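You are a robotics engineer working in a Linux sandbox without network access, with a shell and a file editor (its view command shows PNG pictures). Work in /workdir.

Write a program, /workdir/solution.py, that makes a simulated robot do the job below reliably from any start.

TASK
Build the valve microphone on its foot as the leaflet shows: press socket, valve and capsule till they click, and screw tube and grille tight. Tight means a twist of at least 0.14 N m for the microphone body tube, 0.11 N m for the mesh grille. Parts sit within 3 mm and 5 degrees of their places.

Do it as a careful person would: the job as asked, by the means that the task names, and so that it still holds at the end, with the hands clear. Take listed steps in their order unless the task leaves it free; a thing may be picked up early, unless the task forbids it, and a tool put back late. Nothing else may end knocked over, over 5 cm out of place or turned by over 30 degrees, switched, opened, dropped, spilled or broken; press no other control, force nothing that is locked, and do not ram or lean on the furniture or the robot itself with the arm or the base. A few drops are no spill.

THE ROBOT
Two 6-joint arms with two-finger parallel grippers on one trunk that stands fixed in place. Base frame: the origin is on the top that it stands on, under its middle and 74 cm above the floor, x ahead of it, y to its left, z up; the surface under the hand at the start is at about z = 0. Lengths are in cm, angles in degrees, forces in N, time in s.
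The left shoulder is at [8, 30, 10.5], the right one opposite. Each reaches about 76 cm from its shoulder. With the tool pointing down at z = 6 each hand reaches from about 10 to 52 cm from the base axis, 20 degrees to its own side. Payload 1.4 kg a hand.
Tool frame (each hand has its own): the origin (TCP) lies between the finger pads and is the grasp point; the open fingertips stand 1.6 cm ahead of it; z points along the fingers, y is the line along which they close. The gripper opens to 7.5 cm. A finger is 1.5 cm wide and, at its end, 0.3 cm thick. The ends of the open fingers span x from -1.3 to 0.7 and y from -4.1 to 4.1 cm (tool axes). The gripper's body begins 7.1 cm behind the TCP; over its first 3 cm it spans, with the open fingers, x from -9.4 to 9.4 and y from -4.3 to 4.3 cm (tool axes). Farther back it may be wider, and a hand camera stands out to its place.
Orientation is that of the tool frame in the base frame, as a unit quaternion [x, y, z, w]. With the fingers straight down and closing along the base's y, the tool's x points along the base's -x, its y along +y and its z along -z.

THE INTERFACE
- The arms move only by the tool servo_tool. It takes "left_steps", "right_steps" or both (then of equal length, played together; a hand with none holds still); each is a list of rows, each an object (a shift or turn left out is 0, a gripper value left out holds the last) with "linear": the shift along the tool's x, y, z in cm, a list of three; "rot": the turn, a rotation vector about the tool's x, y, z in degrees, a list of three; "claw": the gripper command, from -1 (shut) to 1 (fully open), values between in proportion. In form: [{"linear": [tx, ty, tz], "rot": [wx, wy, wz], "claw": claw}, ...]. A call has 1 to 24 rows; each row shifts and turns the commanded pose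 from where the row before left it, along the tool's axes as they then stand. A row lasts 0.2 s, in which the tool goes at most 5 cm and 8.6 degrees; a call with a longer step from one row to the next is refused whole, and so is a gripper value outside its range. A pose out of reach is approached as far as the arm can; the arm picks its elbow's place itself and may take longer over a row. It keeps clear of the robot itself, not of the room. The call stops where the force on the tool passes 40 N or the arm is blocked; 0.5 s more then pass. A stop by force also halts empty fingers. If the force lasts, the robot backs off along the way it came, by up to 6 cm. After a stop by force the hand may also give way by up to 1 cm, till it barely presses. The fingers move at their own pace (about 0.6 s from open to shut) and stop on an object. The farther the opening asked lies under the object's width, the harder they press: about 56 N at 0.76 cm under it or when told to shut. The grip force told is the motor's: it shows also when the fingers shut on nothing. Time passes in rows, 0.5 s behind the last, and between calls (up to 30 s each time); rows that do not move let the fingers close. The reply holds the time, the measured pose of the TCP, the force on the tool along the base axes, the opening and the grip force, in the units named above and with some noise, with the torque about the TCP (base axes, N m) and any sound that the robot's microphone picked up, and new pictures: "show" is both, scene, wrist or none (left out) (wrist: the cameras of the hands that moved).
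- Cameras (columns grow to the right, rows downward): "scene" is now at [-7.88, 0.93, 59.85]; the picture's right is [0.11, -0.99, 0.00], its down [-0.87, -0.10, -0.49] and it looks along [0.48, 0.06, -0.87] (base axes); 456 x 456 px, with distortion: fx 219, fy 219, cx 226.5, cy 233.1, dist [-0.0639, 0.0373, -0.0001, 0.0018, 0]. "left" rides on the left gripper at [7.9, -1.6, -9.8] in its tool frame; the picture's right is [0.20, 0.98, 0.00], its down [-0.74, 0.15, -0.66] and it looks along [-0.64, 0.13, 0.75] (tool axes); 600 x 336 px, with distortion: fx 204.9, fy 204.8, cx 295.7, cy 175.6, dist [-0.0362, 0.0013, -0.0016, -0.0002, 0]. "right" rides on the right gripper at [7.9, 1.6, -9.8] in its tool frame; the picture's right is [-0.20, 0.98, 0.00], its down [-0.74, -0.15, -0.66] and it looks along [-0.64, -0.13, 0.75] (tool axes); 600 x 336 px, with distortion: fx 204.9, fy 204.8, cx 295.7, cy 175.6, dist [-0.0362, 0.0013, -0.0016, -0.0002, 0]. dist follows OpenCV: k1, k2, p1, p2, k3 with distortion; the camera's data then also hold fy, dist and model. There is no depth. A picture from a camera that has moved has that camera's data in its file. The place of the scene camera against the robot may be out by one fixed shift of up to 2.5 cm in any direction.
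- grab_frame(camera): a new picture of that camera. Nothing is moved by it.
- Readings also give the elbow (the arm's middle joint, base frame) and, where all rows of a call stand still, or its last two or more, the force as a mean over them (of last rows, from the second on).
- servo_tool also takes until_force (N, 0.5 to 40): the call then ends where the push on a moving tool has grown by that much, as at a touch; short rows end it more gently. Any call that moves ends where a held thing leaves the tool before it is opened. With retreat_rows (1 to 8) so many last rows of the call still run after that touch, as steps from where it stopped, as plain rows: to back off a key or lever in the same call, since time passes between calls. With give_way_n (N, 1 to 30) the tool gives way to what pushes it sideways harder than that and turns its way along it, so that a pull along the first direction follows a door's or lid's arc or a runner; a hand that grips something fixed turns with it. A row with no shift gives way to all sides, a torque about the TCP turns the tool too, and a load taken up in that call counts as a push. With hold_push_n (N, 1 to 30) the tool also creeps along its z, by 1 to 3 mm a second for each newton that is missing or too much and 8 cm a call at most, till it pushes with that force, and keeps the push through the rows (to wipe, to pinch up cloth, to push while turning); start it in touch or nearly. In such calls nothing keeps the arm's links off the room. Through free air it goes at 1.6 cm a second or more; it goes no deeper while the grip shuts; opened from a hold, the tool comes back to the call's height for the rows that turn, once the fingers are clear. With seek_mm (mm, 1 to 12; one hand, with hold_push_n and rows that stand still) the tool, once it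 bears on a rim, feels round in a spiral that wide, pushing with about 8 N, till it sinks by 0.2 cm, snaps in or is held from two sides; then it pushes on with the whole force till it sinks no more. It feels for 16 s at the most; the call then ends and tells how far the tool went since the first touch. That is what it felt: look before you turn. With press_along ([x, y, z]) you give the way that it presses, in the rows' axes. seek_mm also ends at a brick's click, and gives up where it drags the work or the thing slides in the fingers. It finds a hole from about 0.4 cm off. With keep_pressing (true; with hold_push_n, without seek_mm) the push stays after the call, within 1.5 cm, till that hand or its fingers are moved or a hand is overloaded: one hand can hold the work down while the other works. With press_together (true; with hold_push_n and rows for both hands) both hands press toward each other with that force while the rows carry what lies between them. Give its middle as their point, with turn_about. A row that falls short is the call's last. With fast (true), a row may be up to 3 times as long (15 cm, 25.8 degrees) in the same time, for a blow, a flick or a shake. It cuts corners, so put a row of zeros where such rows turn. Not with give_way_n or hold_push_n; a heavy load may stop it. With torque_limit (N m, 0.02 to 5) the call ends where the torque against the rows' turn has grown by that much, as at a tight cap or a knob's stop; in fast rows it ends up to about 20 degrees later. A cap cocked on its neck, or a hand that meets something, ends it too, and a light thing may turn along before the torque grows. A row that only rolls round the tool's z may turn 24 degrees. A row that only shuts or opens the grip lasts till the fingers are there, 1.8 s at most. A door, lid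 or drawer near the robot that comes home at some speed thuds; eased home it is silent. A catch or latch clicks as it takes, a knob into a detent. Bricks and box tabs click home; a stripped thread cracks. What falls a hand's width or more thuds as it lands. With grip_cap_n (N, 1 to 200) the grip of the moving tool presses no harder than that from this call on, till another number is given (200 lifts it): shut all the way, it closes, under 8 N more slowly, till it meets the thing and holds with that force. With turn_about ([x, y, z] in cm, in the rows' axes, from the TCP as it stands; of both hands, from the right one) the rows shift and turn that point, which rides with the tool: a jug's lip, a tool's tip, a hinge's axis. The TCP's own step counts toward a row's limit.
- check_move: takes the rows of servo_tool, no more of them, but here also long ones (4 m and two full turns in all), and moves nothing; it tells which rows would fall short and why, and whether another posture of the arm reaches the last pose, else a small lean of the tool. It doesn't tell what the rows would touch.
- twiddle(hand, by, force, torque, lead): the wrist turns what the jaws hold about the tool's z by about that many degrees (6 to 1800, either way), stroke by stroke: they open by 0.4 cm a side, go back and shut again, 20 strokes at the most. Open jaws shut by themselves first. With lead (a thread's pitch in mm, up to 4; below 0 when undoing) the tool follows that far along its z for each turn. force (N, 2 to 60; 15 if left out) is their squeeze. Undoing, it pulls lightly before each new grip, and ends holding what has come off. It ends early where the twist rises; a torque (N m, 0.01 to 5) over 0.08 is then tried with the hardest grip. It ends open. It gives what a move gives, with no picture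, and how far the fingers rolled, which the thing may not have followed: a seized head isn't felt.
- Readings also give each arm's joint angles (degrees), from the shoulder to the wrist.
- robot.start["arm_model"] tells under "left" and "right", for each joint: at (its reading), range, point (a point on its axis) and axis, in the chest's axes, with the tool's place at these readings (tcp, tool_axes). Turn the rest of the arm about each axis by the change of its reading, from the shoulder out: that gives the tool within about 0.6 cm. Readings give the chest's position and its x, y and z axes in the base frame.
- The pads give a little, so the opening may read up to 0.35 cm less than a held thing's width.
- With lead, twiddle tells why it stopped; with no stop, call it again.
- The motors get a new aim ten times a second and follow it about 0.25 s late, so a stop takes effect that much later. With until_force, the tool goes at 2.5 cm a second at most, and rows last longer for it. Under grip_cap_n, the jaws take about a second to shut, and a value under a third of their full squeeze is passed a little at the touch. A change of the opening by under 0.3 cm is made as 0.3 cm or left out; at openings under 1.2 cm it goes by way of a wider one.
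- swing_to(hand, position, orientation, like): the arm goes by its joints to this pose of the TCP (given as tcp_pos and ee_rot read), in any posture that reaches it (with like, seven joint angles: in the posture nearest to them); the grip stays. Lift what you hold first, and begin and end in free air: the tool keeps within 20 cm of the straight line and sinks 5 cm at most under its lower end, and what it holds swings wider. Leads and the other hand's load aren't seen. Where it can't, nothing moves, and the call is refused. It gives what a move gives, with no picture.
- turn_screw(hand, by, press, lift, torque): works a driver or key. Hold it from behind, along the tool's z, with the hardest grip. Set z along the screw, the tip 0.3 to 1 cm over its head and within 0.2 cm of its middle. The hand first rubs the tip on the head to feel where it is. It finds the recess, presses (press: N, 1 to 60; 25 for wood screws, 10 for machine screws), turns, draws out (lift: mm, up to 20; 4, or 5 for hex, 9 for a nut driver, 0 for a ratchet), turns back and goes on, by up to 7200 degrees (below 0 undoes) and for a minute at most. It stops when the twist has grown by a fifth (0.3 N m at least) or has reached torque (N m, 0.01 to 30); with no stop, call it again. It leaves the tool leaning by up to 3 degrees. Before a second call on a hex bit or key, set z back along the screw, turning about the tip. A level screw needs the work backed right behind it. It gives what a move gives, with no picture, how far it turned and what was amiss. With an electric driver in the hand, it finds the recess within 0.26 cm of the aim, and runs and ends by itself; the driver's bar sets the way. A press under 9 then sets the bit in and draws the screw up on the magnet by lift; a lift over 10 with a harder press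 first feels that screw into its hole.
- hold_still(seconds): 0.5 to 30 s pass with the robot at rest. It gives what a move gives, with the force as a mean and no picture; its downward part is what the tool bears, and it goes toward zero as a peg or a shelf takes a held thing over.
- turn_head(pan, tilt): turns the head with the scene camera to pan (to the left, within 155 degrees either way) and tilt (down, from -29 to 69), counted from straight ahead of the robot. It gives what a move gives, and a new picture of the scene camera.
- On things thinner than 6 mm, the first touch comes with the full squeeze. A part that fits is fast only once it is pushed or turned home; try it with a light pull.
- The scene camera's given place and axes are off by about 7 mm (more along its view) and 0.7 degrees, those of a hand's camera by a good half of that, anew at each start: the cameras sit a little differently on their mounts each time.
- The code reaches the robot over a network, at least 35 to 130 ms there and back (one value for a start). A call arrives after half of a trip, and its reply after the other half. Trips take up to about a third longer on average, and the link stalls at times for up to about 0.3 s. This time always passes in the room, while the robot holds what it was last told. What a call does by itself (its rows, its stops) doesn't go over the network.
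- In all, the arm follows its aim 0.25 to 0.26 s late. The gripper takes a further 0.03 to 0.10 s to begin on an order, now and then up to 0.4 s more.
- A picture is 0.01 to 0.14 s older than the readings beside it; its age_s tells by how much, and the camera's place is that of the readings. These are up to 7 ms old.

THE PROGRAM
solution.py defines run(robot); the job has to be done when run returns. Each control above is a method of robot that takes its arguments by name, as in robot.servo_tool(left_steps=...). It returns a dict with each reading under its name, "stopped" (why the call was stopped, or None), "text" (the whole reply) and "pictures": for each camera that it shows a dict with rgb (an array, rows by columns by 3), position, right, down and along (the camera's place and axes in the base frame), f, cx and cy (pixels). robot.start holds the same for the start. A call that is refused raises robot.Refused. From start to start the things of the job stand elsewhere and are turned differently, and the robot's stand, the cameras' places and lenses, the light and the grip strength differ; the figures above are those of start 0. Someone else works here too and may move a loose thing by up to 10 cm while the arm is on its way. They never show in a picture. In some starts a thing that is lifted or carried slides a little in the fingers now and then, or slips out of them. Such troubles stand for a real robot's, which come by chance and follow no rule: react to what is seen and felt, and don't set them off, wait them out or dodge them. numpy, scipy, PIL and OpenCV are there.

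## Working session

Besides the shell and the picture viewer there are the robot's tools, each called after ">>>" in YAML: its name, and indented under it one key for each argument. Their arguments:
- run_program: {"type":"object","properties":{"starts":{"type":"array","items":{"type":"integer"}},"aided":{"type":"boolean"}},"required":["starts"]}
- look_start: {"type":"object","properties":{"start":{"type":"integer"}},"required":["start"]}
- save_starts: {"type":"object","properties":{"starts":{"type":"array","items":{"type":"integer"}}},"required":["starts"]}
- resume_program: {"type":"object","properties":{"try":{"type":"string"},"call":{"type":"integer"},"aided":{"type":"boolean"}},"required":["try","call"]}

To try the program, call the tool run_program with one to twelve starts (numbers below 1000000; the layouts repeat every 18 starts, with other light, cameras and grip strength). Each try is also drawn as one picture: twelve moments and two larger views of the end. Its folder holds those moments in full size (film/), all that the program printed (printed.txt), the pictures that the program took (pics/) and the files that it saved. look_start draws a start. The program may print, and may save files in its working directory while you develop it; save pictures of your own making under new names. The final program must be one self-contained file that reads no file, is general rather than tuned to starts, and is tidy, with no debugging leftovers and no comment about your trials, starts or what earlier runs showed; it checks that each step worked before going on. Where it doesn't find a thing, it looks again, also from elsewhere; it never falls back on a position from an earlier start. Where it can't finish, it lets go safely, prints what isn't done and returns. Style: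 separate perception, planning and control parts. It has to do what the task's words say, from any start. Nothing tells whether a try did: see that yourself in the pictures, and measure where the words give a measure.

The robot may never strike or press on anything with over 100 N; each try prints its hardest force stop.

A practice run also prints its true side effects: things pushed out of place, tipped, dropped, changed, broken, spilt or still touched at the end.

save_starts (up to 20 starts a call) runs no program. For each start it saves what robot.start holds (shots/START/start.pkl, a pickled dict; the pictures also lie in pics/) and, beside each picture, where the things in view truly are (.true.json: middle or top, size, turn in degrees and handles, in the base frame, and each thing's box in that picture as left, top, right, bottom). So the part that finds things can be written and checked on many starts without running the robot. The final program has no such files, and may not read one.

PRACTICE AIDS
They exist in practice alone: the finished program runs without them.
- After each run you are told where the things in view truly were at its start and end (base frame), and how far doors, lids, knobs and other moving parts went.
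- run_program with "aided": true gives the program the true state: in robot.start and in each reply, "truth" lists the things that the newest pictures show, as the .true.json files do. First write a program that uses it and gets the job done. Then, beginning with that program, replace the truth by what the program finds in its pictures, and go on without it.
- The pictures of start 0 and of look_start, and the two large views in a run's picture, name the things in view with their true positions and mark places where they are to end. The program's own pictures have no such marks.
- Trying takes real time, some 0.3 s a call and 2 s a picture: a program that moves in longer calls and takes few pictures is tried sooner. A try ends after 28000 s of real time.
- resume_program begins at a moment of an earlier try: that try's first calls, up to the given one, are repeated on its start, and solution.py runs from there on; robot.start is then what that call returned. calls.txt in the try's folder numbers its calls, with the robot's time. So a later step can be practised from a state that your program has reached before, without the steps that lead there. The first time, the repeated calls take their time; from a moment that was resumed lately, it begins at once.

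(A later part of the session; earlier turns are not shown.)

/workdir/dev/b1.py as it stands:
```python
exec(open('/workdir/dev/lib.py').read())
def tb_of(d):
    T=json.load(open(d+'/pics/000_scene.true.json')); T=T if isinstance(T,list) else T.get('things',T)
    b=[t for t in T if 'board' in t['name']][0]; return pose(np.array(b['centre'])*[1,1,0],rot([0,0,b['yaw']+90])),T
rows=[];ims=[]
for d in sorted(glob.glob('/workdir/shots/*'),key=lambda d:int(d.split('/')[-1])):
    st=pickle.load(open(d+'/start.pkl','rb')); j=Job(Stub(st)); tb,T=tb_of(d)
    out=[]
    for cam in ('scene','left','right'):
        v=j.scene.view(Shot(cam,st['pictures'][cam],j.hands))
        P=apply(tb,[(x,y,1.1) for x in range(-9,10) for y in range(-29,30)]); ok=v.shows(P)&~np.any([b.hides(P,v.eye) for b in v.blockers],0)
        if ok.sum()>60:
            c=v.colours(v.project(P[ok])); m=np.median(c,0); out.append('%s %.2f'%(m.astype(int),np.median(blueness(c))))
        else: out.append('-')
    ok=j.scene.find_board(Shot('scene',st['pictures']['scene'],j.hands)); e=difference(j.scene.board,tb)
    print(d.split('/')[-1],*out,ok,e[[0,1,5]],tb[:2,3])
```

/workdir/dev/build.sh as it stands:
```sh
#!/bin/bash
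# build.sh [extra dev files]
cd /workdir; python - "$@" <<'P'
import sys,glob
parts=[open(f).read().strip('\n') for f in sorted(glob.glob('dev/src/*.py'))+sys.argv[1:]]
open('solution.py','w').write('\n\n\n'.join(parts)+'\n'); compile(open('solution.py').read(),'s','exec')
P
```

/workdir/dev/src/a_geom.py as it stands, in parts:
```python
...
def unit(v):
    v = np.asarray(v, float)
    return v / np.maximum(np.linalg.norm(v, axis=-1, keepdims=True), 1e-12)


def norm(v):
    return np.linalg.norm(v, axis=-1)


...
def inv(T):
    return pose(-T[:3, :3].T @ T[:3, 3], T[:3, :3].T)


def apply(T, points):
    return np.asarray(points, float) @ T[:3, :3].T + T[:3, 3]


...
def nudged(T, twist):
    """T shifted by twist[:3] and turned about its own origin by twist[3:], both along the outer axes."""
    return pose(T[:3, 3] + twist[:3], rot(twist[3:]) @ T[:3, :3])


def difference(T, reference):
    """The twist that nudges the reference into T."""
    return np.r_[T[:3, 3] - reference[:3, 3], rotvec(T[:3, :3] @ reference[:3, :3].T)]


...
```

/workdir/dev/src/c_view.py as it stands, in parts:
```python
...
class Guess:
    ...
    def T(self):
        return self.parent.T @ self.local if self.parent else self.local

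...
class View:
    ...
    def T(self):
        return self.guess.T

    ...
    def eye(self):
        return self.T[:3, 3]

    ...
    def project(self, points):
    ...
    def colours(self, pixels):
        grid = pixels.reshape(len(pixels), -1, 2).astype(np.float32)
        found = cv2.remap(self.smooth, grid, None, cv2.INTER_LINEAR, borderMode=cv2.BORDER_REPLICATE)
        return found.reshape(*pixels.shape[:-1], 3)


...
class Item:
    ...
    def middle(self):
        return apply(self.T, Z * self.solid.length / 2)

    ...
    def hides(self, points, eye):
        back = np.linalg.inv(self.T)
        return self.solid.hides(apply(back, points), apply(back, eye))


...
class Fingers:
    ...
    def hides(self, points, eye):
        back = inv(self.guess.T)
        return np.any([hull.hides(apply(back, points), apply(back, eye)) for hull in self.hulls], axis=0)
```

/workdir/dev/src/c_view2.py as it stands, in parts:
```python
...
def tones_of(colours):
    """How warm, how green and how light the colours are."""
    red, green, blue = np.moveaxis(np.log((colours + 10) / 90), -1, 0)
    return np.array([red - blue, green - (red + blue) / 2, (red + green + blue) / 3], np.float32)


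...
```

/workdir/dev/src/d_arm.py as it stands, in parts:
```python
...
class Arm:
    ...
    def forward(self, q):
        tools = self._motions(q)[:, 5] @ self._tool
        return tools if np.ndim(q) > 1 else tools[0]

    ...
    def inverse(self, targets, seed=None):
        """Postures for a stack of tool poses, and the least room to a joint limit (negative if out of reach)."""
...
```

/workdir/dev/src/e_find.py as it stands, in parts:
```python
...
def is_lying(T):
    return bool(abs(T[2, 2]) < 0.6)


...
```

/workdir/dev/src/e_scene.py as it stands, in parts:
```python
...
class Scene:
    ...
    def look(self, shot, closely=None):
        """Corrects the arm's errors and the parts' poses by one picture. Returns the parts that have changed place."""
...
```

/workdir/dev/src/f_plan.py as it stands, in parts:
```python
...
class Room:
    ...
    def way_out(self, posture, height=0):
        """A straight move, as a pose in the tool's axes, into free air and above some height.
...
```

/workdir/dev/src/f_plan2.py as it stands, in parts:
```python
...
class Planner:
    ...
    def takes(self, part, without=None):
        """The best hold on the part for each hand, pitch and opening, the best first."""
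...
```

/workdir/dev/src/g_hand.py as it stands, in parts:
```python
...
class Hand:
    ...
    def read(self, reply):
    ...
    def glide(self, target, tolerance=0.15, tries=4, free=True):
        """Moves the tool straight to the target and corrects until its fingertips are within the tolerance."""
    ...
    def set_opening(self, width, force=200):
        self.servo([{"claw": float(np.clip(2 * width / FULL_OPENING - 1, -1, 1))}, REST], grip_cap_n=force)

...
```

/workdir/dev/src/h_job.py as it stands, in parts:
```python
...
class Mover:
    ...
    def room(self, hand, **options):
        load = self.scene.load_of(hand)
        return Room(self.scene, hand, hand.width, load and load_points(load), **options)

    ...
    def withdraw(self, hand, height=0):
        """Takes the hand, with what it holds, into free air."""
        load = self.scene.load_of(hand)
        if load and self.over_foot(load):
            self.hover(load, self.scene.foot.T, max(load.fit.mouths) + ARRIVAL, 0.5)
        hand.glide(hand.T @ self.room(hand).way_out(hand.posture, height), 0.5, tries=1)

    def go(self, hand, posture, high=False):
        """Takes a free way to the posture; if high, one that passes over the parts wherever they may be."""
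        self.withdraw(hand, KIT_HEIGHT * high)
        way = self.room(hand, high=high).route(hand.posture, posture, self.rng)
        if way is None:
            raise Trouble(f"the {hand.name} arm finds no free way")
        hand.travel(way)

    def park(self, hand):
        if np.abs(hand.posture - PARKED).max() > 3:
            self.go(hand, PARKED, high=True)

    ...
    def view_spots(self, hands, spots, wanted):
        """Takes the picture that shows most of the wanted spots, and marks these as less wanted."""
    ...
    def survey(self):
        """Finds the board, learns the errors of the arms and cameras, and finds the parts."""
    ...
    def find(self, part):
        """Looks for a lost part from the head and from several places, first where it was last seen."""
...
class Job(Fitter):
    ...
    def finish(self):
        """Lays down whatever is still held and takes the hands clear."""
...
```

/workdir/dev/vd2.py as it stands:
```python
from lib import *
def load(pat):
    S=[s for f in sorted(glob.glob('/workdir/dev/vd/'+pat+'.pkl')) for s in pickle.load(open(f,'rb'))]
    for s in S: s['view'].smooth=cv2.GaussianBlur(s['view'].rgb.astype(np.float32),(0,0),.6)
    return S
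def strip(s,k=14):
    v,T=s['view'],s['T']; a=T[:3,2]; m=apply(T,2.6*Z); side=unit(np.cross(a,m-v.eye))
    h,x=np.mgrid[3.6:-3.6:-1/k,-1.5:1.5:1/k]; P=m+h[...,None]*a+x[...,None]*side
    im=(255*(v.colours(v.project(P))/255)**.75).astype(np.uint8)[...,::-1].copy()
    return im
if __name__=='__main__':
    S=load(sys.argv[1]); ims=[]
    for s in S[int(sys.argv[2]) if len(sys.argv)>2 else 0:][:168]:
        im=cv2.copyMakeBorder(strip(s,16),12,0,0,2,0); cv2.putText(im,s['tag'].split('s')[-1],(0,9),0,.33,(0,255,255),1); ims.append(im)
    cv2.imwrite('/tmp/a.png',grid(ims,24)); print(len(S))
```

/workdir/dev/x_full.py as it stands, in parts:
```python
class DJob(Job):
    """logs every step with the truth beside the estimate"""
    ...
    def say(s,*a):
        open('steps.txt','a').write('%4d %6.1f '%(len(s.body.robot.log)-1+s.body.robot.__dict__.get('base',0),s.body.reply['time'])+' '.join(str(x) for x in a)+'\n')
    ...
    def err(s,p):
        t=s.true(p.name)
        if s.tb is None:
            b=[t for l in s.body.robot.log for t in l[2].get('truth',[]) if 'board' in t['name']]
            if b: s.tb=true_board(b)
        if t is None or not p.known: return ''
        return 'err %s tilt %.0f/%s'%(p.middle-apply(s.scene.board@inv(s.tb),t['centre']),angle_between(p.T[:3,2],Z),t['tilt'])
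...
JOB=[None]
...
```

View /tmp/a.png

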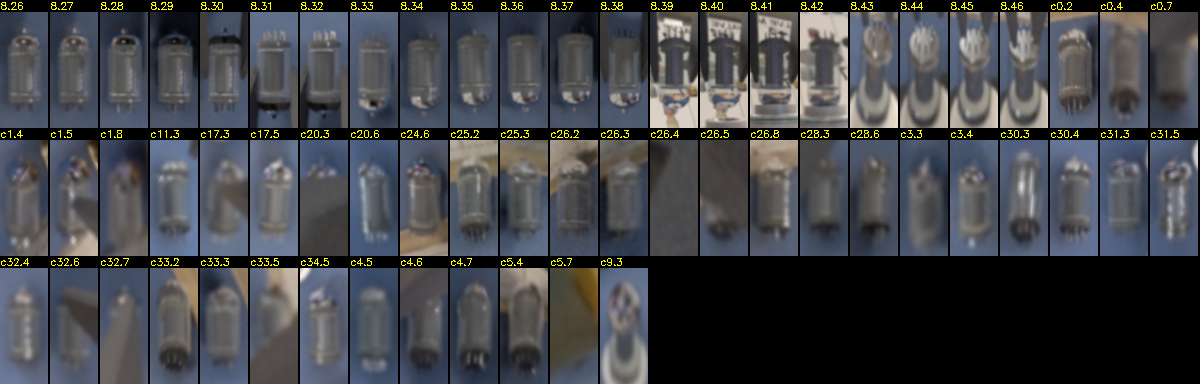

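```bash
cd /workdir
cat > dev/x_valve.py <<'E'
def dev_main(r):
    j=DJob(r); JOB[0]=j; j.survey(); j.say(*['\n      %s %s'%(p.name,j.err(p) if p.known else 'LOST') for p in j.scene.parts.values()])
    p=j.scene.parts['valve']; used=[]
    for k in range(9):
        try:
            if not p.known: j.find(p)
            holds=j.planner.takes(p); P=p.T
            holds=[h for h in holds if all(h.hand is not a or norm(difference(P@inv(h.grasp),b)[3:])>22 for a,b in used)]
            if not holds:
                j.scene.look(j.view_spots(j.hands,p.middle[None]+j.rng.normal(size=(5,3))*[3,3,0],np.ones(5))); continue
            hold=holds[j.rng.integers(len(holds))] if k else holds[0]; hand=hold.hand; used.append((hand,P@inv(hold.grasp)))
            j.park(hand.other); j.withdraw(hand); hand.set_opening(hold.opening); out=j.room(hand).way_out(hold.posture)
            j.go(hand, hand.arm.inverse(hand.arm.forward(hold.posture) @ out, hold.posture)[0][0]); j.look(hand,closely=p)
            tool=p.T@inv(hold.grasp); hand.glide(nudged(tool,.35*difference(tool@out,tool)),.3); j.look(hand)
        except Trouble as e: j.say('TROUBLE',e)
    j.finish()
E
dev/build.sh dev/zdev.py dev/x_full.py dev/x_valve.py
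```

```text
(no output)
```

>>> run_program:
  starts: [36,37,39,40,41,43,46,47,48,50,51,53]
  aided: true

```text
start 36: the program ran to its end; ended at 230 s after 78 calls; force stops 0; side effects: none; picture: runs/030_start36/film.png
truly, at the start (base frame, cm): microphone foot middle [26.9, 11.1, 3.2], turned -102.0 degrees; output transformer middle [38.9, 31.8, 2.5], turned 127.0 degrees; foam pop shield middle [15.9, -6.4, 3.3], turned -170.0 degrees; valve socket middle [32.8, 25.8, 2.0], turned 16.0 degrees; glass valve middle [39.2, 8.4, 2.2], turned -174.0 degrees; microphone body tube middle [27.0, -8.8, 3.5], turned -179.0 degrees; microphone capsule middle [15.7, 10.0, 1.1], turned 101.0 degrees; mesh grille middle [32.5, -19.2, 3.5], turned 0.0 degrees; microphone kit board middle [30.8, 12.9, 0.8], turned -90.0 degrees; microphone leaflet middle [54.6, 10.8, 13.3], turned -90.0 degrees; yellow kids t-shirt middle [31.2, 57.7, 2.7], its own corners (two of the hem, then the upper outer ends) [[24.3, 59.2, 0.1], [37.8, 68.7, 0.7], [38.8, 55.0, 0.2], [31.0, 56.4, 0.1]], the middle of its top edge [37.4, 54.9, 0.6], 20% lying open; stickers stock case middle [73.5, -15.0, 4.0], turned 0.0 degrees
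truly, at the end (base frame, cm): microphone foot middle [26.9, 11.1, 3.2], turned -102.0 degrees; output transformer middle [38.9, 31.8, 2.5], turned 127.0 degrees; foam pop shield middle [15.9, -6.4, 3.3], turned -170.0 degrees; valve socket middle [32.8, 25.8, 2.0], turned 16.0 degrees; glass valve middle [39.2, 8.4, 2.2], turned -174.0 degrees; microphone body tube middle [27.0, -8.8, 3.5], turned -179.0 degrees; microphone capsule middle [15.7, 10.0, 1.1], turned 101.0 degrees; mesh grille middle [32.5, -19.2, 3.5], turned 0.0 degrees; yellow kids t-shirt middle [31.2, 57.7, 2.7], its own corners (two of the hem, then the upper outer ends) [[24.3, 59.2, 0.1], [37.8, 68.7, 0.7], [38.8, 55.0, 0.2], [31.0, 56.4, 0.1]], the middle of its top edge [37.4, 54.9, 0.6], 20% lying open; microphone kit board middle [30.8, 12.9, 0.8], turned -90.0 degrees

start 37: the program ran to its end; ended at 230 s after 74 calls; force stops 0; side effects: none; picture: runs/030_start37/film.png
truly, at the start (base frame, cm): microphone foot middle [28.3, -1.3, 3.2], turned 90.0 degrees; output transformer middle [27.4, 23.1, 2.5], turned 102.0 degrees; foam pop shield middle [25.3, -14.6, 3.9], turned -90.0 degrees; valve socket middle [37.0, 24.0, 2.0], turned 108.0 degrees; glass valve middle [39.4, 6.1, 2.2], turned 71.0 degrees; microphone body tube middle [39.1, -1.8, 3.5], turned -130.0 degrees; microphone capsule middle [19.6, 10.9, 2.2], turned 46.0 degrees; mesh grille middle [37.5, -23.7, 3.5], turned 177.0 degrees; microphone leaflet middle [53.9, 7.9, 13.3], turned -90.0 degrees; microphone kit board middle [30.8, 7.9, 0.8], turned -90.0 degrees; yellow kids t-shirt middle [31.2, 52.7, 2.7], its own corners (two of the hem, then the upper outer ends) [[24.3,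 54.2, 0.1], [37.8, 63.7, 0.7], [38.8, 50.0, 0.2], [31.0, 51.4, 0.1]], the middle of its top edge [37.4, 49.9, 0.6], 20% lying open; stickers stock case middle [73.5, -20.0, 4.0], turned 0.0 degrees
truly, at the end (base frame, cm): microphone foot middle [28.3, -1.3, 3.2], turned 90.0 degrees; output transformer middle [27.4, 23.1, 2.5], turned 102.0 degrees; foam pop shield middle [25.3, -14.6, 3.9], turned -90.0 degrees; valve socket middle [37.0, 24.0, 2.0], turned 108.0 degrees; glass valve middle [39.4, 6.1, 2.2], turned 71.0 degrees; microphone body tube middle [39.1, -1.8, 3.5], turned -130.0 degrees; microphone capsule middle [19.6, 10.9, 2.2], turned 46.0 degrees; mesh grille middle [37.5, -23.7, 3.5], turned 177.0 degrees; yellow kids t-shirt middle [31.2, 52.7, 2.7], its own corners (two of the hem, then the upper outer ends) [[24.3, 54.2, 0.1], [37.8, 63.7, 0.7], [38.8, 50.0, 0.2], [31.0, 51.4, 0.1]], the middle of its top edge [37.4, 49.9, 0.6], 20% lying open; microphone kit board middle [30.8, 7.9, 0.8], turned -90.0 degrees

start 39: the program ran to its end; ended at 270 s after 92 calls; force stops 0; side effects: none; picture: runs/030_start39/film.png
truly, at the start (base frame, cm): microphone foot middle [26.0, 12.8, 3.2], turned 162.0 degrees; output transformer middle [40.7, 8.5, 2.5], turned -109.0 degrees; foam pop shield middle [25.9, -11.2, 3.9], turned 165.0 degrees; valve socket middle [25.7, 32.2, 2.0], turned 144.0 degrees; glass valve middle [36.5, 13.8, 2.2], turned -48.0 degrees; microphone body tube middle [32.2, -1.4, 3.5], turned 12.0 degrees; microphone capsule middle [21.9, 1.1, 2.2], turned -112.0 degrees; mesh grille middle [41.5, -16.6, 3.5], turned 39.0 degrees; microphone leaflet middle [53.9, 12.9, 13.3], turned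 -90.0 degrees; microphone kit board middle [30.8, 12.9, 0.8], turned -90.0 degrees; yellow kids t-shirt middle [31.2, 57.7, 2.7], its own corners (two of the hem, then the upper outer ends) [[24.3, 59.2, 0.1], [37.8, 68.7, 0.7], [38.8, 55.0, 0.2], [31.0, 56.4, 0.1]], the middle of its top edge [37.4, 54.9, 0.6], 20% lying open; stickers stock case middle [73.5, -15.0, 4.0], turned 0.0 degrees
truly, at the end (base frame, cm): microphone foot middle [26.0, 12.8, 3.2], turned 162.0 degrees; output transformer middle [40.7, 8.5, 2.5], turned -109.0 degrees; foam pop shield middle [25.9, -11.2, 3.9], turned 165.0 degrees; valve socket middle [25.7, 32.2, 2.0], turned 144.0 degrees; glass valve middle [36.1, 13.4, 2.1], turned -134.0 degrees; microphone body tube middle [32.1, -0.3, 3.5], turned 99.0 degrees; microphone capsule middle [21.9, 1.1, 2.2], turned -112.0 degrees; mesh grille middle [41.5, -16.6, 3.5], turned 39.0 degrees; yellow kids t-shirt middle [31.2, 57.7, 2.7], its own corners (two of the hem, then the upper outer ends) [[24.3, 59.2, 0.1], [37.8, 68.7, 0.7], [38.8, 55.0, 0.2], [31.0, 56.4, 0.1]], the middle of its top edge [37.4, 54.9, 0.6], 20% lying open; microphone kit board middle [30.8, 12.9, 0.8], turned -90.0 degrees

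start 40: the program ran to its end; ended at 325 s after 106 calls; force stops 0; side effects: none; picture: runs/030_start40/film.png
truly, at the start (base frame, cm): microphone foot middle [30.2, 3.7, 3.2], turned -98.0 degrees; output transformer middle [25.7, 18.5, 2.5], turned -6.0 degrees; foam pop shield middle [11.9, -15.5, 3.6], turned 115.0 degrees; valve socket middle [21.1, 24.6, 2.0], turned -65.0 degrees; glass valve middle [27.7, -6.7, 2.1], turned -85.0 degrees; microphone body tube middle [33.1, 19.8, 3.5], turned 26.0 degrees; microphone capsule middle [11.0, 16.8, 1.1], turned 62.0 degrees; mesh grille middle [18.9, -25.3, 3.5], turned 121.0 degrees; microphone leaflet middle [49.8, 7.8, 13.3], turned -90.0 degrees; microphone kit board middle [25.3, 5.2, 0.8], turned -90.0 degrees; stickers stock case middle [68.5, -20.0, 4.0], turned 0.0 degrees; yellow kids t-shirt middle [26.2, 52.7, 2.7], its own corners (two of the hem, then the upper outer ends) [[19.3, 54.2, 0.1], [32.8, 63.7, 0.7], [33.8, 50.0, 0.2], [26.0, 51.4, 0.1]], the middle of its top edge [32.4, 49.9, 0.6], 20% lying open
truly, at the end (base frame, cm): microphone foot middle [30.2, 3.7, 3.2], turned -98.0 degrees; output transformer middle [25.7, 18.5, 2.5], turned -6.0 degrees; foam pop shield middle [11.9, -15.5, 3.6], turned 115.0 degrees; valve socket middle [21.1, 24.6, 2.0], turned -65.0 degrees; glass valve middle [27.7, -6.7, 2.1], turned -85.0 degrees; microphone body tube middle [33.1, 19.8, 3.5], turned 26.0 degrees; microphone capsule middle [11.0, 16.8, 1.1], turned 62.0 degrees; mesh grille middle [18.9, -25.3, 3.5], turned 121.0 degrees; yellow kids t-shirt middle [26.2, 52.7, 2.7], its own corners (two of the hem, then the upper outer ends) [[19.3, 54.2,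 0.1], [32.8, 63.7, 0.7], [33.8, 50.0, 0.2], [26.0, 51.4, 0.1]], the middle of its top edge [32.4, 49.9, 0.6], 20% lying open; microphone leaflet middle [49.8, 7.8, 13.3], turned -90.0 degrees; microphone kit board middle [25.3, 5.2, 0.8], turned -90.0 degrees

start 41: the program ran to its end; ended at 199 s after 59 calls; force stops 0; side effects: none; picture: runs/030_start41/film.png
truly, at the start (base frame, cm): microphone foot middle [31.6, 10.2, 3.2], turned -14.0 degrees; output transformer middle [38.0, 28.3, 2.5], turned -95.0 degrees; foam pop shield middle [17.1, 17.3, 3.5], turned -40.0 degrees; valve socket middle [31.9, 29.4, 2.0], turned 47.0 degrees; glass valve middle [41.5, -2.0, 2.2], turned 64.0 degrees; microphone body tube middle [36.3, -5.1, 6.3], turned -90.0 degrees; microphone capsule middle [16.7, -2.9, 1.4], turned 70.0 degrees; mesh grille middle [37.7, -21.5, 3.5], turned 162.0 degrees; microphone leaflet middle [53.9, 7.9, 13.3], turned -90.0 degrees; microphone kit board middle [30.8, 7.9, 0.8], turned -90.0 degrees; yellow kids t-shirt middle [31.2, 52.7, 2.7], its own corners (two of the hem, then the upper outer ends) [[24.3, 54.2, 0.1], [37.8, 63.7, 0.7], [38.8, 50.0, 0.2], [31.0, 51.4, 0.1]], the middle of its top edge [37.4, 49.9, 0.6], 20% lying open; stickers stock case middle [73.5, -20.0, 4.0], turned 0.0 degrees
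truly, at the end (base frame, cm): microphone foot middle [31.6, 10.2, 3.2], turned -14.0 degrees; output transformer middle [38.0, 28.3, 2.5], turned -95.0 degrees; foam pop shield middle [17.1, 17.3, 3.5], turned -40.0 degrees; valve socket middle [31.9, 29.4, 2.0], turned 47.0 degrees; glass valve middle [41.5, -2.0, 2.2], turned 64.0 degrees; microphone body tube middle [36.3, -5.1, 6.3], turned -90.0 degrees; microphone capsule middle [16.7, -2.9, 1.4], turned 70.0 degrees; mesh grille middle [37.7, -21.5, 3.5], turned 162.0 degrees; yellow kids t-shirt middle [31.2, 52.7, 2.7], its own corners (two of the hem, then the upper outer ends) [[24.3, 54.2, 0.1], [37.8, 63.7, 0.7], [38.8, 50.0, 0.2], [31.0, 51.4, 0.1]], the middle of its top edge [37.4, 49.9, 0.6], 20% lying open; microphone kit board middle [30.8, 7.9, 0.8], turned -90.0 degrees

start 43: the program ran to its end; ended at 180 s after 54 calls; force stops 0; side effects: none; picture: runs/030_start43/film.png
truly, at the start (base frame, cm): microphone foot middle [35.4, 3.9, 3.2], turned 95.0 degrees; output transformer middle [31.8, 16.9, 2.5], turned 175.0 degrees; foam pop shield middle [16.2, -10.6, 3.4], turned 23.0 degrees; valve socket middle [30.7, 27.9, 2.0], turned -10.0 degrees; glass valve middle [41.1, 18.0, 2.2], turned 169.0 degrees; microphone body tube middle [40.6, -7.5, 3.5], turned 53.0 degrees; microphone capsule middle [15.5, -1.8, 1.1], turned -96.0 degrees; mesh grille middle [39.0, -19.1, 3.5], turned -114.0 degrees; microphone kit board middle [30.8, 7.9, 0.8], turned -90.0 degrees; yellow kids t-shirt middle [31.2, 52.7, 2.7], its own corners (two of the hem, then the upper outer ends) [[24.3, 54.2, 0.1], [37.8, 63.7, 0.7], [38.8, 50.0, 0.2], [31.0, 51.4, 0.1]], the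 middle of its top edge [37.4, 49.9, 0.6], 20% lying open; microphone leaflet middle [54.5, 4.1, 13.3], turned -90.0 degrees; stickers stock case middle [73.5, -20.0, 4.0], turned 0.0 degrees
truly, at the end (base frame, cm): microphone foot middle [35.4, 3.9, 3.2], turned 95.0 degrees; output transformer middle [31.8, 16.9, 2.5], turned 175.0 degrees; foam pop shield middle [16.2, -10.6, 3.4], turned 23.0 degrees; valve socket middle [30.7, 27.9, 2.0], turned -10.0 degrees; glass valve middle [41.1, 18.0, 2.2], turned 169.0 degrees; microphone body tube middle [40.6, -7.5, 3.5], turned 53.0 degrees; microphone capsule middle [15.5, -1.8, 1.1], turned -96.0 degrees; mesh grille middle [39.0, -19.1, 3.5], turned -114.0 degrees; yellow kids t-shirt middle [31.2, 52.7, 2.7], its own corners (two of the hem, then the upper outer ends) [[24.3, 54.2, 0.1], [37.8, 63.7, 0.7], [38.8, 50.0, 0.2], [31.0, 51.4, 0.1]], the middle of its top edge [37.4, 49.9, 0.6], 20% lying open

start 46: the program ran to its end; ended at 260 s after 98 calls; force stops 0; side effects: none; picture: runs/030_start46/film.png
truly, at the start (base frame, cm): microphone foot middle [28.8, 13.8, 3.2], turned -136.0 degrees; output transformer middle [36.1, 32.6, 2.5], turned -161.0 degrees; foam pop shield middle [15.0, 13.6, 3.9], turned 21.0 degrees; valve socket middle [20.9, 32.9, 2.0], turned 131.0 degrees; glass valve middle [26.6, 31.3, 2.2], turned -124.0 degrees; microphone body tube middle [31.3, -0.1, 6.3], turned -90.0 degrees; microphone capsule middle [20.5, -6.7, 2.2], turned -91.0 degrees; mesh grille middle [35.1, -16.6, 3.5], turned 72.0 degrees; microphone leaflet middle [49.2, 11.4, 13.3], turned -89.0 degrees; microphone kit board middle [25.8, 12.9, 0.8], turned -90.0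 degrees; stickers stock case middle [68.5, -15.0, 4.0], turned 0.0 degrees; yellow kids t-shirt middle [26.2, 57.7, 2.7], its own corners (two of the hem, then the upper outer ends) [[19.3, 59.2, 0.1], [32.8, 68.7, 0.7], [33.8, 55.0, 0.2], [26.0, 56.4, 0.1]], the middle of its top edge [32.4, 54.9, 0.6], 20% lying open
truly, at the end (base frame, cm): microphone foot middle [28.8, 13.8, 3.2], turned -136.0 degrees; output transformer middle [36.1, 32.6, 2.5], turned -161.0 degrees; foam pop shield middle [15.0, 13.6, 3.9], turned 21.0 degrees; valve socket middle [20.9, 32.9, 2.0], turned 131.0 degrees; glass valve middle [26.6, 31.3, 2.2], turned -111.0 degrees; microphone body tube middle [31.3, -0.1, 6.3], turned -90.0 degrees; microphone capsule middle [20.5, -6.7, 2.2], turned -91.0 degrees; mesh grille middle [35.1, -16.6, 3.5], turned 72.0 degrees; yellow kids t-shirt middle [26.2, 57.7, 2.7], its own corners (two of the hem, then the upper outer ends) [[19.3, 59.2, 0.1], [32.8, 68.7, 0.7], [33.8, 55.0, 0.2], [26.0, 56.4, 0.1]], the middle of its top edge [32.4, 54.9, 0.6], 20% lying open; microphone kit board middle [25.8, 12.9, 0.8], turned -90.0 degrees; microphone leaflet middle [49.2, 11.4, 13.3], turned -89.0 degrees

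start 47: the program ran to its end; ended at 143 s after 51 calls; force stops 0; side effects: none; picture: runs/030_start47/film.png
truly, at the start (base frame, cm): microphone foot middle [28.3, 7.2, 3.2], turned 12.0 degrees; output transformer middle [40.0, 23.2, 2.5], turned -167.0 degrees; foam pop shield middle [15.4, -21.3, 3.3], turned 66.0 degrees; valve socket middle [32.3, 18.0, 2.0], turned 115.0 degrees; glass valve middle [26.8, 23.2, 2.2], turned 135.0 degrees; microphone body tube middle [35.5, -12.4, 3.5], turned 32.0 degrees; microphone capsule middle [16.9, -0.8, 1.5], turned -174.0 degrees; mesh grille middle [32.5, -25.2, 3.5], turned -69.0 degrees; yellow kids t-shirt middle [31.2, 47.7, 2.7], its own corners (two of the hem, then the upper outer ends) [[24.3, 49.2, 0.1], [37.8, 58.7, 0.7], [38.8, 45.0, 0.2], [31.0, 46.4, 0.1]], the middle of its top edge [37.4, 44.9, 0.6], 20% lying open; microphone leaflet middle [54.8, 5.2, 13.3], turned -90.0 degrees; microphone kit board middle [30.8, 2.9, 0.8], turned -90.0 degrees; stickers stock case middle [73.5, -25.0, 4.0], turned 0.0 degrees
truly, at the end (base frame, cm): microphone foot middle [28.3, 7.2, 3.2], turned 12.0 degrees; output transformer middle [40.0, 23.2, 2.5], turned -167.0 degrees; foam pop shield middle [15.4, -21.3, 3.3], turned 66.0 degrees; valve socket middle [32.3, 18.0, 2.0], turned 115.0 degrees; glass valve middle [26.8, 23.2, 2.2], turned 135.0 degrees; microphone body tube middle [35.5, -12.4, 3.5], turned 32.0 degrees; microphone capsule middle [16.9, -0.8, 1.5], turned -174.0 degrees; mesh grille middle [32.5, -25.2, 3.5], turned -69.0 degrees; yellow kids t-shirt middle [31.2, 47.7, 2.7], its own corners (two of the hem, then the upper outer ends) [[24.3, 49.2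, 0.1], [37.8, 58.7, 0.7], [38.8, 45.0, 0.2], [31.0, 46.4, 0.1]], the middle of its top edge [37.4, 44.9, 0.6], 20% lying open

start 48: the program ran to its end; ended at 254 s after 88 calls; force stops 0; side effects: none; picture: runs/030_start48/film.png
truly, at the start (base frame, cm): microphone foot middle [30.8, -2.1, 3.2], turned -90.0 degrees; output transformer middle [26.0, 18.1, 2.5], turned 66.0 degrees; foam pop shield middle [26.2, -26.1, 3.9], turned 93.0 degrees; valve socket middle [34.5, 14.0, 2.0], turned -54.0 degrees; glass valve middle [34.4, 19.2, 2.2], turned 170.0 degrees; microphone body tube middle [34.3, -18.3, 3.5], turned 99.0 degrees; microphone capsule middle [16.8, -0.4, 1.1], turned 94.0 degrees; mesh grille middle [33.8, -27.2, 3.5], turned -35.0 degrees; yellow kids t-shirt middle [31.2, 42.7, 2.7], its own corners (two of the hem, then the upper outer ends) [[24.3, 44.2, 0.1], [37.8, 53.7, 0.7], [38.8, 40.0, 0.2], [31.0, 41.4, 0.1]], the middle of its top edge [37.4, 39.9, 0.6], 20% lying open; microphone kit board middle [30.8, -2.1, 0.8], turned -90.0 degrees; microphone leaflet middle [54.6, -1.5, 13.3], turned -91.0 degrees; stickers stock case middle [73.5, -30.0, 4.0], turned 0.0 degrees
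truly, at the end (base frame, cm): microphone foot middle [30.8, -2.1, 3.2], turned -90.0 degrees; output transformer middle [26.0, 18.1, 2.5], turned 66.0 degrees; foam pop shield middle [26.2, -26.1, 3.9], turned 93.0 degrees; valve socket middle [34.5, 14.0, 2.0], turned -54.0 degrees; glass valve middle [34.4, 18.9, 2.2], turned -94.0 degrees; microphone body tube middle [33.2, -18.3, 3.5], turned 178.0 degrees; microphone capsule middle [16.8, -0.4, 1.1], turned 94.0 degrees; mesh grille middle [33.8, -27.2, 3.5], turned -35.0 degrees; yellow kids t-shirt middle [31.2, 42.7, 2.7], its own corners (two of the hem, then the upper outer ends) [[24.3, 44.2, 0.1], [37.8, 53.7, 0.7], [38.8, 40.0, 0.2], [31.0, 41.4, 0.1]], the middle of its top edge [37.4, 39.9, 0.6], 20% lying open

start 50: the program ran to its end; ended at 282 s after 100 calls; force stops 0; side effects: none; picture: runs/030_start50/film.png
truly, at the start (base frame, cm): microphone foot middle [26.2, 4.0, 3.2], turned 164.0 degrees; output transformer middle [40.2, 1.7, 2.5], turned -41.0 degrees; foam pop shield middle [15.3, -16.5, 3.2], turned -23.0 degrees; valve socket middle [32.0, -7.0, 2.0], turned -72.0 degrees; glass valve middle [26.4, -13.2, 2.2], turned -179.0 degrees; microphone body tube middle [40.1, -18.5, 3.5], turned -134.0 degrees; microphone capsule middle [21.3, -7.8, 2.2], turned -144.0 degrees; mesh grille middle [29.3, -28.3, 3.5], turned -6.0 degrees; yellow kids t-shirt middle [31.2, 47.7, 2.7], its own corners (two of the hem, then the upper outer ends) [[24.3, 49.2, 0.1], [37.8, 58.7, 0.7], [38.8, 45.0, 0.2], [31.0, 46.4, 0.1]], the middle of its top edge [37.4, 44.9, 0.6], 20% lying open; microphone kit board middle [30.8, 2.9, 0.8], turned -90.0 degrees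; microphone leaflet middle [54.1, 0.2, 13.3], turned -91.0 degrees; stickers stock case middle [73.5, -25.0, 4.0], turned 0.0 degrees
truly, at the end (base frame, cm): microphone foot middle [26.2, 4.0, 3.2], turned 164.0 degrees; output transformer middle [40.2, 1.7, 2.5], turned -41.0 degrees; foam pop shield middle [15.3, -16.5, 3.2], turned -23.0 degrees; valve socket middle [32.0, -7.0, 2.0], turned -72.0 degrees; glass valve middle [26.4, -13.0, 2.1], turned 93.0 degrees; microphone body tube middle [40.1, -18.5, 3.5], turned 147.0 degrees; microphone capsule middle [26.5, -7.5, 2.2], turned -160.0 degrees; mesh grille middle [29.3, -28.3, 3.5], turned -6.0 degrees; yellow kids t-shirt middle [31.2, 47.7, 2.7], its own corners (two of the hem, then the upper outer ends) [[24.3, 49.2, 0.1], [37.8, 58.7, 0.7], [38.8, 45.0, 0.2], [31.0, 46.4, 0.1]], the middle of its top edge [37.4, 44.9, 0.6], 20% lying open

start 51: the program ran to its end; ended at 249 s after 87 calls; force stops 0; side effects: none; picture: runs/030_start51/film.png
truly, at the start (base frame, cm): microphone foot middle [28.6, 13.3, 3.2], turned 149.0 degrees; output transformer middle [41.1, 27.9, 2.5], turned 45.0 degrees; foam pop shield middle [20.0, -8.4, 3.9], turned -23.0 degrees; valve socket middle [25.9, 29.1, 2.0], turned -63.0 degrees; glass valve middle [40.8, 14.0, 2.2], turned 119.0 degrees; microphone body tube middle [38.4, -0.4, 3.5], turned 99.0 degrees; microphone capsule middle [15.6, 1.2, 1.7], turned 86.0 degrees; mesh grille middle [24.7, -17.7, 3.5], turned 73.0 degrees; microphone leaflet middle [54.7, 22.9, 13.3], turned -91.0 degrees; microphone kit board middle [30.8, 12.9, 0.8], turned -90.0 degrees; yellow kids t-shirt middle [31.2, 57.7, 2.7], its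 own corners (two of the hem, then the upper outer ends) [[24.3, 59.2, 0.1], [37.8, 68.7, 0.7], [38.8, 55.0, 0.2], [31.0, 56.4, 0.1]], the middle of its top edge [37.4, 54.9, 0.6], 20% lying open; stickers stock case middle [73.5, -15.0, 4.0], turned 0.0 degrees
truly, at the end (base frame, cm): microphone foot middle [28.6, 13.3, 3.2], turned 149.0 degrees; output transformer middle [41.1, 27.9, 2.5], turned 45.0 degrees; foam pop shield middle [20.0, -8.4, 3.9], turned -23.0 degrees; valve socket middle [25.9, 29.1, 2.0], turned -63.0 degrees; glass valve middle [40.8, 14.0, 2.2], turned 119.0 degrees; microphone body tube middle [38.4, -0.4, 3.5], turned 99.0 degrees; microphone capsule middle [15.6, 1.2, 1.7], turned 86.0 degrees; mesh grille middle [24.7, -17.7, 3.5], turned 73.0 degrees; yellow kids t-shirt middle [31.2, 57.7, 2.7], its own corners (two of the hem, then the upper outer ends) [[24.3, 59.2, 0.1], [37.8, 68.7, 0.7], [38.8, 55.0, 0.2], [31.0, 56.4, 0.1]], the middle of its top edge [37.4, 54.9, 0.6], 20% lying open; microphone leaflet middle [54.7, 22.9, 13.3], turned -91.0 degrees; microphone kit board middle [30.8, 12.9, 0.8], turned -90.0 degrees

start 53: the program ran to its end; ended at 266 s after 100 calls; force stops 0; side effects: none; picture: runs/030_start53/film.png
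truly, at the start (base frame, cm): microphone foot middle [29.1, 2.8, 3.2], turned -90.0 degrees; output transformer middle [38.2, 23.5, 2.5], turned 20.0 degrees; foam pop shield middle [17.5, -14.9, 3.9], turned 32.0 degrees; valve socket middle [29.1, 15.4, 2.0], turned 104.0 degrees; glass valve middle [29.5, 21.0, 2.2], turned 93.0 degrees; microphone body tube middle [29.9, -10.1, 3.5], turned -145.0 degrees; microphone capsule middle [18.2, -7.0, 2.2], turned 71.0 degrees; mesh grille middle [31.2, -19.7, 3.5], turned -114.0 degrees; yellow kids t-shirt middle [31.2, 47.7, 2.7], its own corners (two of the hem, then the upper outer ends) [[24.3, 49.2, 0.1], [37.8, 58.7, 0.7], [38.8, 45.0, 0.2], [31.0, 46.4, 0.1]], the middle of its top edge [37.4, 44.9, 0.6], 20% lying open; microphone leaflet middle [53.9, 2.9, 13.3], turned -90.0 degrees; microphone kit board middle [29.1, 2.8, 0.8], turned -90.0 degrees; stickers stock case middle [73.5, -25.0, 4.0], turned 0.0 degrees
truly, at the end (base frame, cm): microphone foot middle [29.1, 2.8, 3.2], turned -90.0 degrees; output transformer middle [38.2, 23.5, 2.5], turned 20.0 degrees; foam pop shield middle [17.5, -14.9, 3.9], turned 32.0 degrees; valve socket middle [29.1, 15.4, 2.0], turned 104.0 degrees; glass valve middle [29.5, 21.0, 2.2], turned 93.0 degrees; microphone body tube middle [29.9, -10.1, 3.5], turned -145.0 degrees; microphone capsule middle [18.2, -7.0, 2.2], turned 71.0 degrees; mesh grille middle [31.2, -19.7, 3.5], turned -114.0 degrees; yellow kids t-shirt middle [31.2, 47.7, 2.7], its own corners (two of the hem, then the upper outer ends) [[24.3, 49.2, 0.1], [37.8, 58.7, 0.7], [38.8, 45.0, 0.2], [31.0, 46.4, 0.1]], the middle of its top edge [37.4, 44.9, 0.6], 20% lying open
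```

```bash
cd /workdir/dev; export OMP_NUM_THREADS=1; cat > sv.py <<'E'
import sys,glob,re
for d in sorted(glob.glob('/workdir/runs/'+sys.argv[1])):
    L=open(d+'/steps.txt').read().split('\n'); bad=[]
    for l in L[3:11]:
        m=re.search(r'(\w+) err \[(.*)\] tilt (\d+)/(\d+)',l)
        if not m: bad.append(l.strip()); continue
        e=max(abs(float(x)) for x in m[2].split())
        if e>.45 or abs(int(m[3])-int(m[4]))>8: bad.append(l.strip())
    print(d.split('/')[-1],bad,[re.sub(r' +',' ',l[l.find('CHANGED'):] if 'CHANGED' in l else l)[:90] for l in L if 'TROUBLE' in l or ('CHANGED' in l and 'CHANGED valve' not in l)][:12])
E
python sv.py '030_*' | sed 's/TROUBLE the valve is not where it was/VNW/g'; python vd1.py '030_start[34]?' & python vd1.py '030_start5?'; wait; python vd2.py '030*'
```

```text
030_start36 [] []
030_start37 [] [' 42 123.8 VNW']
030_start39 [] [' 37 113.9 VNW', ' 52 159.6 VNW', ' 56 168.2 VNW', ' 75 220.2 VNW', ' 89 257.3 VNW']
030_start40 [] [' 97 295.8 VNW', ' 103 312.5 VNW']
030_start41 [] []
030_start43 [] []
030_start46 [] []
030_start47 [] []
030_start48 [] []
030_start50 [] ['CHANGED capsule [ 5.17 0.37 -0.03] err [0.03 0.04 0.01] tilt 0/0', ' 87 237.7 TROUBLE the capsule is not where it was']
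030_start51 [] []
030_start53 [] []
030_start50 16
030_start51 13
030_start53 17
030_start36 12
030_start37 10
030_start39 11
030_start40 15
030_start41 8
030_start43 8
030_start46 17
030_start47 10
030_start48 13
150
```

View /tmp/a.png

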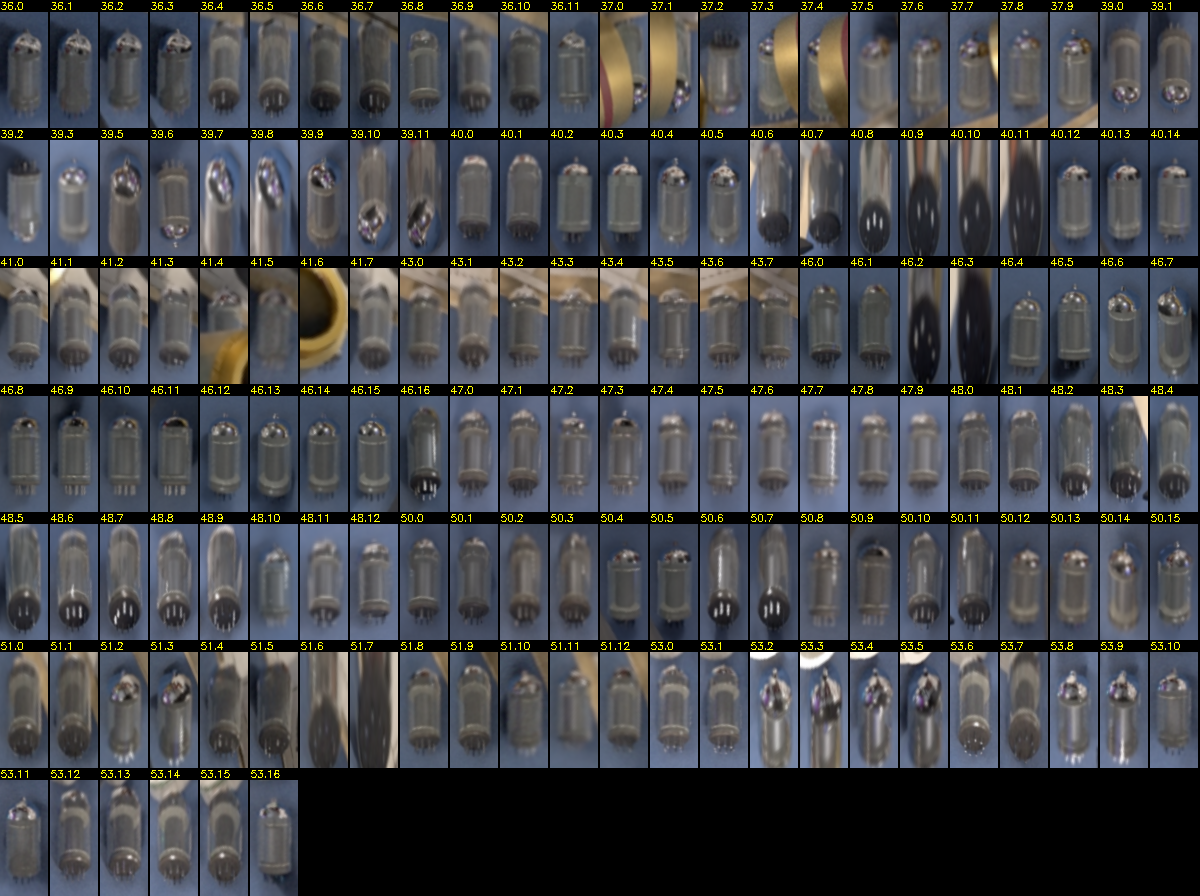

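```bash
cd /workdir/dev; export OMP_NUM_THREADS=1; cat > vd3.py <<'E'
from vd2 import *
FL={'26s2':range(18,31),'26s3':range(27,31),'26s6':range(33,37),'26s8':range(31,47),'30s37':range(0,3),'30s39':[0,1,2,6,10,11]}
def label(s):
    a,k=s['tag'].split('.'); return -1 if int(k) in FL.get(a,[]) else 1
def usable(s):
    v,T=s['view'],s['T']; P=apply(T,[(x,y,h) for h in (.5,1.3,2.6,4,4.8) for x,y in((0,0),)])
    return np.mean(np.any([b.hides(P,v.eye) for b in v.blockers if not (s['held'] and isinstance(b,Fingers))],0))==0
G=np.mgrid[-.8:.81:.16,-.8:.81:.16]
def feats(s,shift=(0,0),R=1.75,rad=.8):
    v,T=s['view'],s['T']; a=T[:3,2]; m=apply(T,2.65*Z); side=unit(np.cross(a,m-v.eye)); m=m+shift[0]*a+shift[1]*side
    def patch(c,up):
        up=unit(up-unit(c-v.eye)*(up@unit(c-v.eye)))
        return tones_of(v.colours(v.project(c+G[0][...,None]*up*rad/.8+G[1][...,None]*side*rad/.8)))
    disc=np.hypot(*G)<.82; body=np.median(patch(m,a)[:,disc],1); out=[]
    for e in (1,-1):
        t=patch(m+e*R*a,e*a)-body[:,None,None]; c=e*a@unit(v.eye-m)
        gu,gs=np.gradient(t,axis=(1,2)); L=lambda x,f:np.log(np.sqrt(np.mean(x[disc]**2))+f)
        f=dict(warm=t[0][disc].mean(),green=t[1][disc].mean(),light=t[2][disc].mean(),hi=np.percentile(t[2][disc],85),lo=np.percentile(t[2][disc],10),med=np.median(t[2][disc]),
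          sw=np.log(t[0][disc].std()+.01),sg=np.log(t[1][disc].std()+.003),sl=np.log(t[2][disc].std()+.02),
          uw=L(gu[0],.004),ug=L(gu[1],.002),ul=L(gu[2],.005),xw=L(gs[0],.004),xg=L(gs[1],.002),xl=L(gs[2],.005),w85=np.percentile(t[0][disc],85),w15=np.percentile(t[0][disc],15),g10=np.percentile(t[1][disc],10))
        out.append((f,c))
    (A,c),(B,_)=out
    f={k:A[k]-B[k] for k in A}; f.update({k+'*c':c*(A[k]+B[k]) for k in A}); f['c']=c
    return f
def logit(Xm,y,w,lam):
    b=np.zeros(Xm.shape[1])
    for _ in range(25):
        p=1/(1+np.exp(np.clip(y*(Xm@b),-30,30))); b+=np.linalg.solve((Xm.T*(w*p*(1-p)))@Xm+lam*np.eye(len(b)),Xm.T@(w*y*p)-lam*b)
    return b
def study(S,F,nj,maxk=9):
    names=list(F[0]); A=np.array([[f[k] for k in names] for f in F]); sd=np.sqrt((A**2).mean(0)); A/=sd
    y=np.repeat([label(s) for s in S],nj); grp=np.repeat([s['tag'].split('.')[0] for s in S],nj); gs=sorted(set(grp)); fold=np.array([gs.index(g)%6 for g in grp]); w=np.ones(len(y))/nj
    def cv(cols):
        sc=np.zeros(len(y))
        for k in range(6): sc[fold==k]=A[fold==k][:,cols]@logit(A[fold!=k][:,cols],y[fold!=k],w[fold!=k],.3)
        return np.mean(np.logaddexp(0,-y*sc)),np.mean(y*sc<0),sc
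    cols=[]
    for _ in range(maxk):
        r=sorted((cv(cols+[i])[:2],i) for i in range(len(names)) if i not in cols); cols.append(r[0][1]); print(names[cols[-1]],'%.3f %.3f'%r[0][0],end=' | ')
    print('\nall %.3f %.3f'%cv(list(range(len(names))))[:2]); sc=cv(cols)[2]
    print('bad',[(s['tag'],round(float(x),1)) for s,x in zip(S,(y*sc)[::nj]) if x<0]); print(dict(zip([names[c] for c in cols],(logit(A[:,cols],y,w,.3)/sd[cols]).round(2))))
if __name__=='__main__':
    S=[s for s in load('*') if usable(s)]; S=[s for s in S if not (s['held'] and not is_lying(s['T'])) and abs(s['T'][:3,2]@unit(s['view'].eye-apply(s['T'],2.6*Z)))<.93]; print(len(S)); rng=np.random.default_rng(0); nj=4
    for R,rad in eval(sys.argv[1]):
        F=[feats(s,rng.normal(size=2)*[.15,.06]*(k>0),R,rad) for s in S for k in range(nj)]; print(R,rad); study(S,F,nj,7)
E
python vd3.py "[(1.75,.8),(1.85,.6)]" & python vd3.py "[(1.6,.7),(2.0,.7)]" > /tmp/o2; wait; cat /tmp/o2
```

```text
316
1.75 0.8
xw 0.448 0.157 | hi 0.211 0.065 | sw*c 0.166 0.044 | ug 0.120 0.031 | w15*c 0.095 0.020 | ul 0.077 0.015 | lo*c 0.065 0.015 | 
all 0.049 0.023
bad [('26s8.31', -2.3), ('26s8.32', -3.1), ('26s8.42', -4.1)]
{'xw': np.float64(2.38), 'hi': np.float64(6.49), 'sw*c': np.float64(0.77), 'ug': np.float64(3.78), 'w15*c': np.float64(-8.95), 'ul': np.float64(2.97), 'lo*c': np.float64(6.67)}
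1.85 0.6
xw 0.415 0.184 | hi 0.174 0.059 | lo*c 0.138 0.044 | ul 0.090 0.039 | w15*c 0.072 0.028 | ug 0.064 0.026 | green 0.053 0.021 | 
all 0.065 0.018
bad [('26s3.29', -1.0), ('26s8.31', -0.4), ('26s8.32', -1.4), ('26s8.42', -1.9), ('30s48.7', -0.6), ('c9.3', -0.4)]
{'xw': np.float64(2.58), 'hi': np.float64(4.87), 'lo*c': np.float64(8.05), 'ul': np.float64(3.05), 'w15*c': np.float64(-7.06), 'ug': np.float64(3.43), 'green': np.float64(33.33)}
316
1.6 0.7
xw 0.438 0.206 | hi 0.227 0.081 | lo*c 0.165 0.049 | ug 0.121 0.038 | green 0.101 0.032 | w15*c 0.089 0.030 | xg 0.075 0.030 | 
all 0.091 0.038
bad [('26s6.25', -0.1), ('26s6.33', -1.2), ('26s6.34', -1.0), ('26s8.31', -0.3), ('26s8.32', -2.1), ('c26.3', -0.4), ('c31.5', -0.3), ('c9.3', -0.3)]
{'xw': np.float64(2.78), 'hi': np.float64(5.9), 'lo*c': np.float64(9.35), 'ug': np.float64(3.92), 'green': np.float64(74.8), 'w15*c': np.float64(-8.44), 'xg': np.float64(3.48)}
2.0 0.7
xw 0.444 0.142 | hi 0.168 0.059 | lo*c 0.126 0.032 | ul 0.065 0.018 | warm*c 0.048 0.015 | uw 0.039 0.009 | xg 0.036 0.009 | 
all 0.031 0.009
bad [('26s8.32', -1.3), ('26s8.42', -1.8)]
{'xw': np.float64(1.95), 'hi': np.float64(5.04), 'lo*c': np.float64(8.55), 'ul': np.float64(3.86), 'warm*c': np.float64(-12.66), 'uw': np.float64(2.38), 'xg': np.float64(1.53)}
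```

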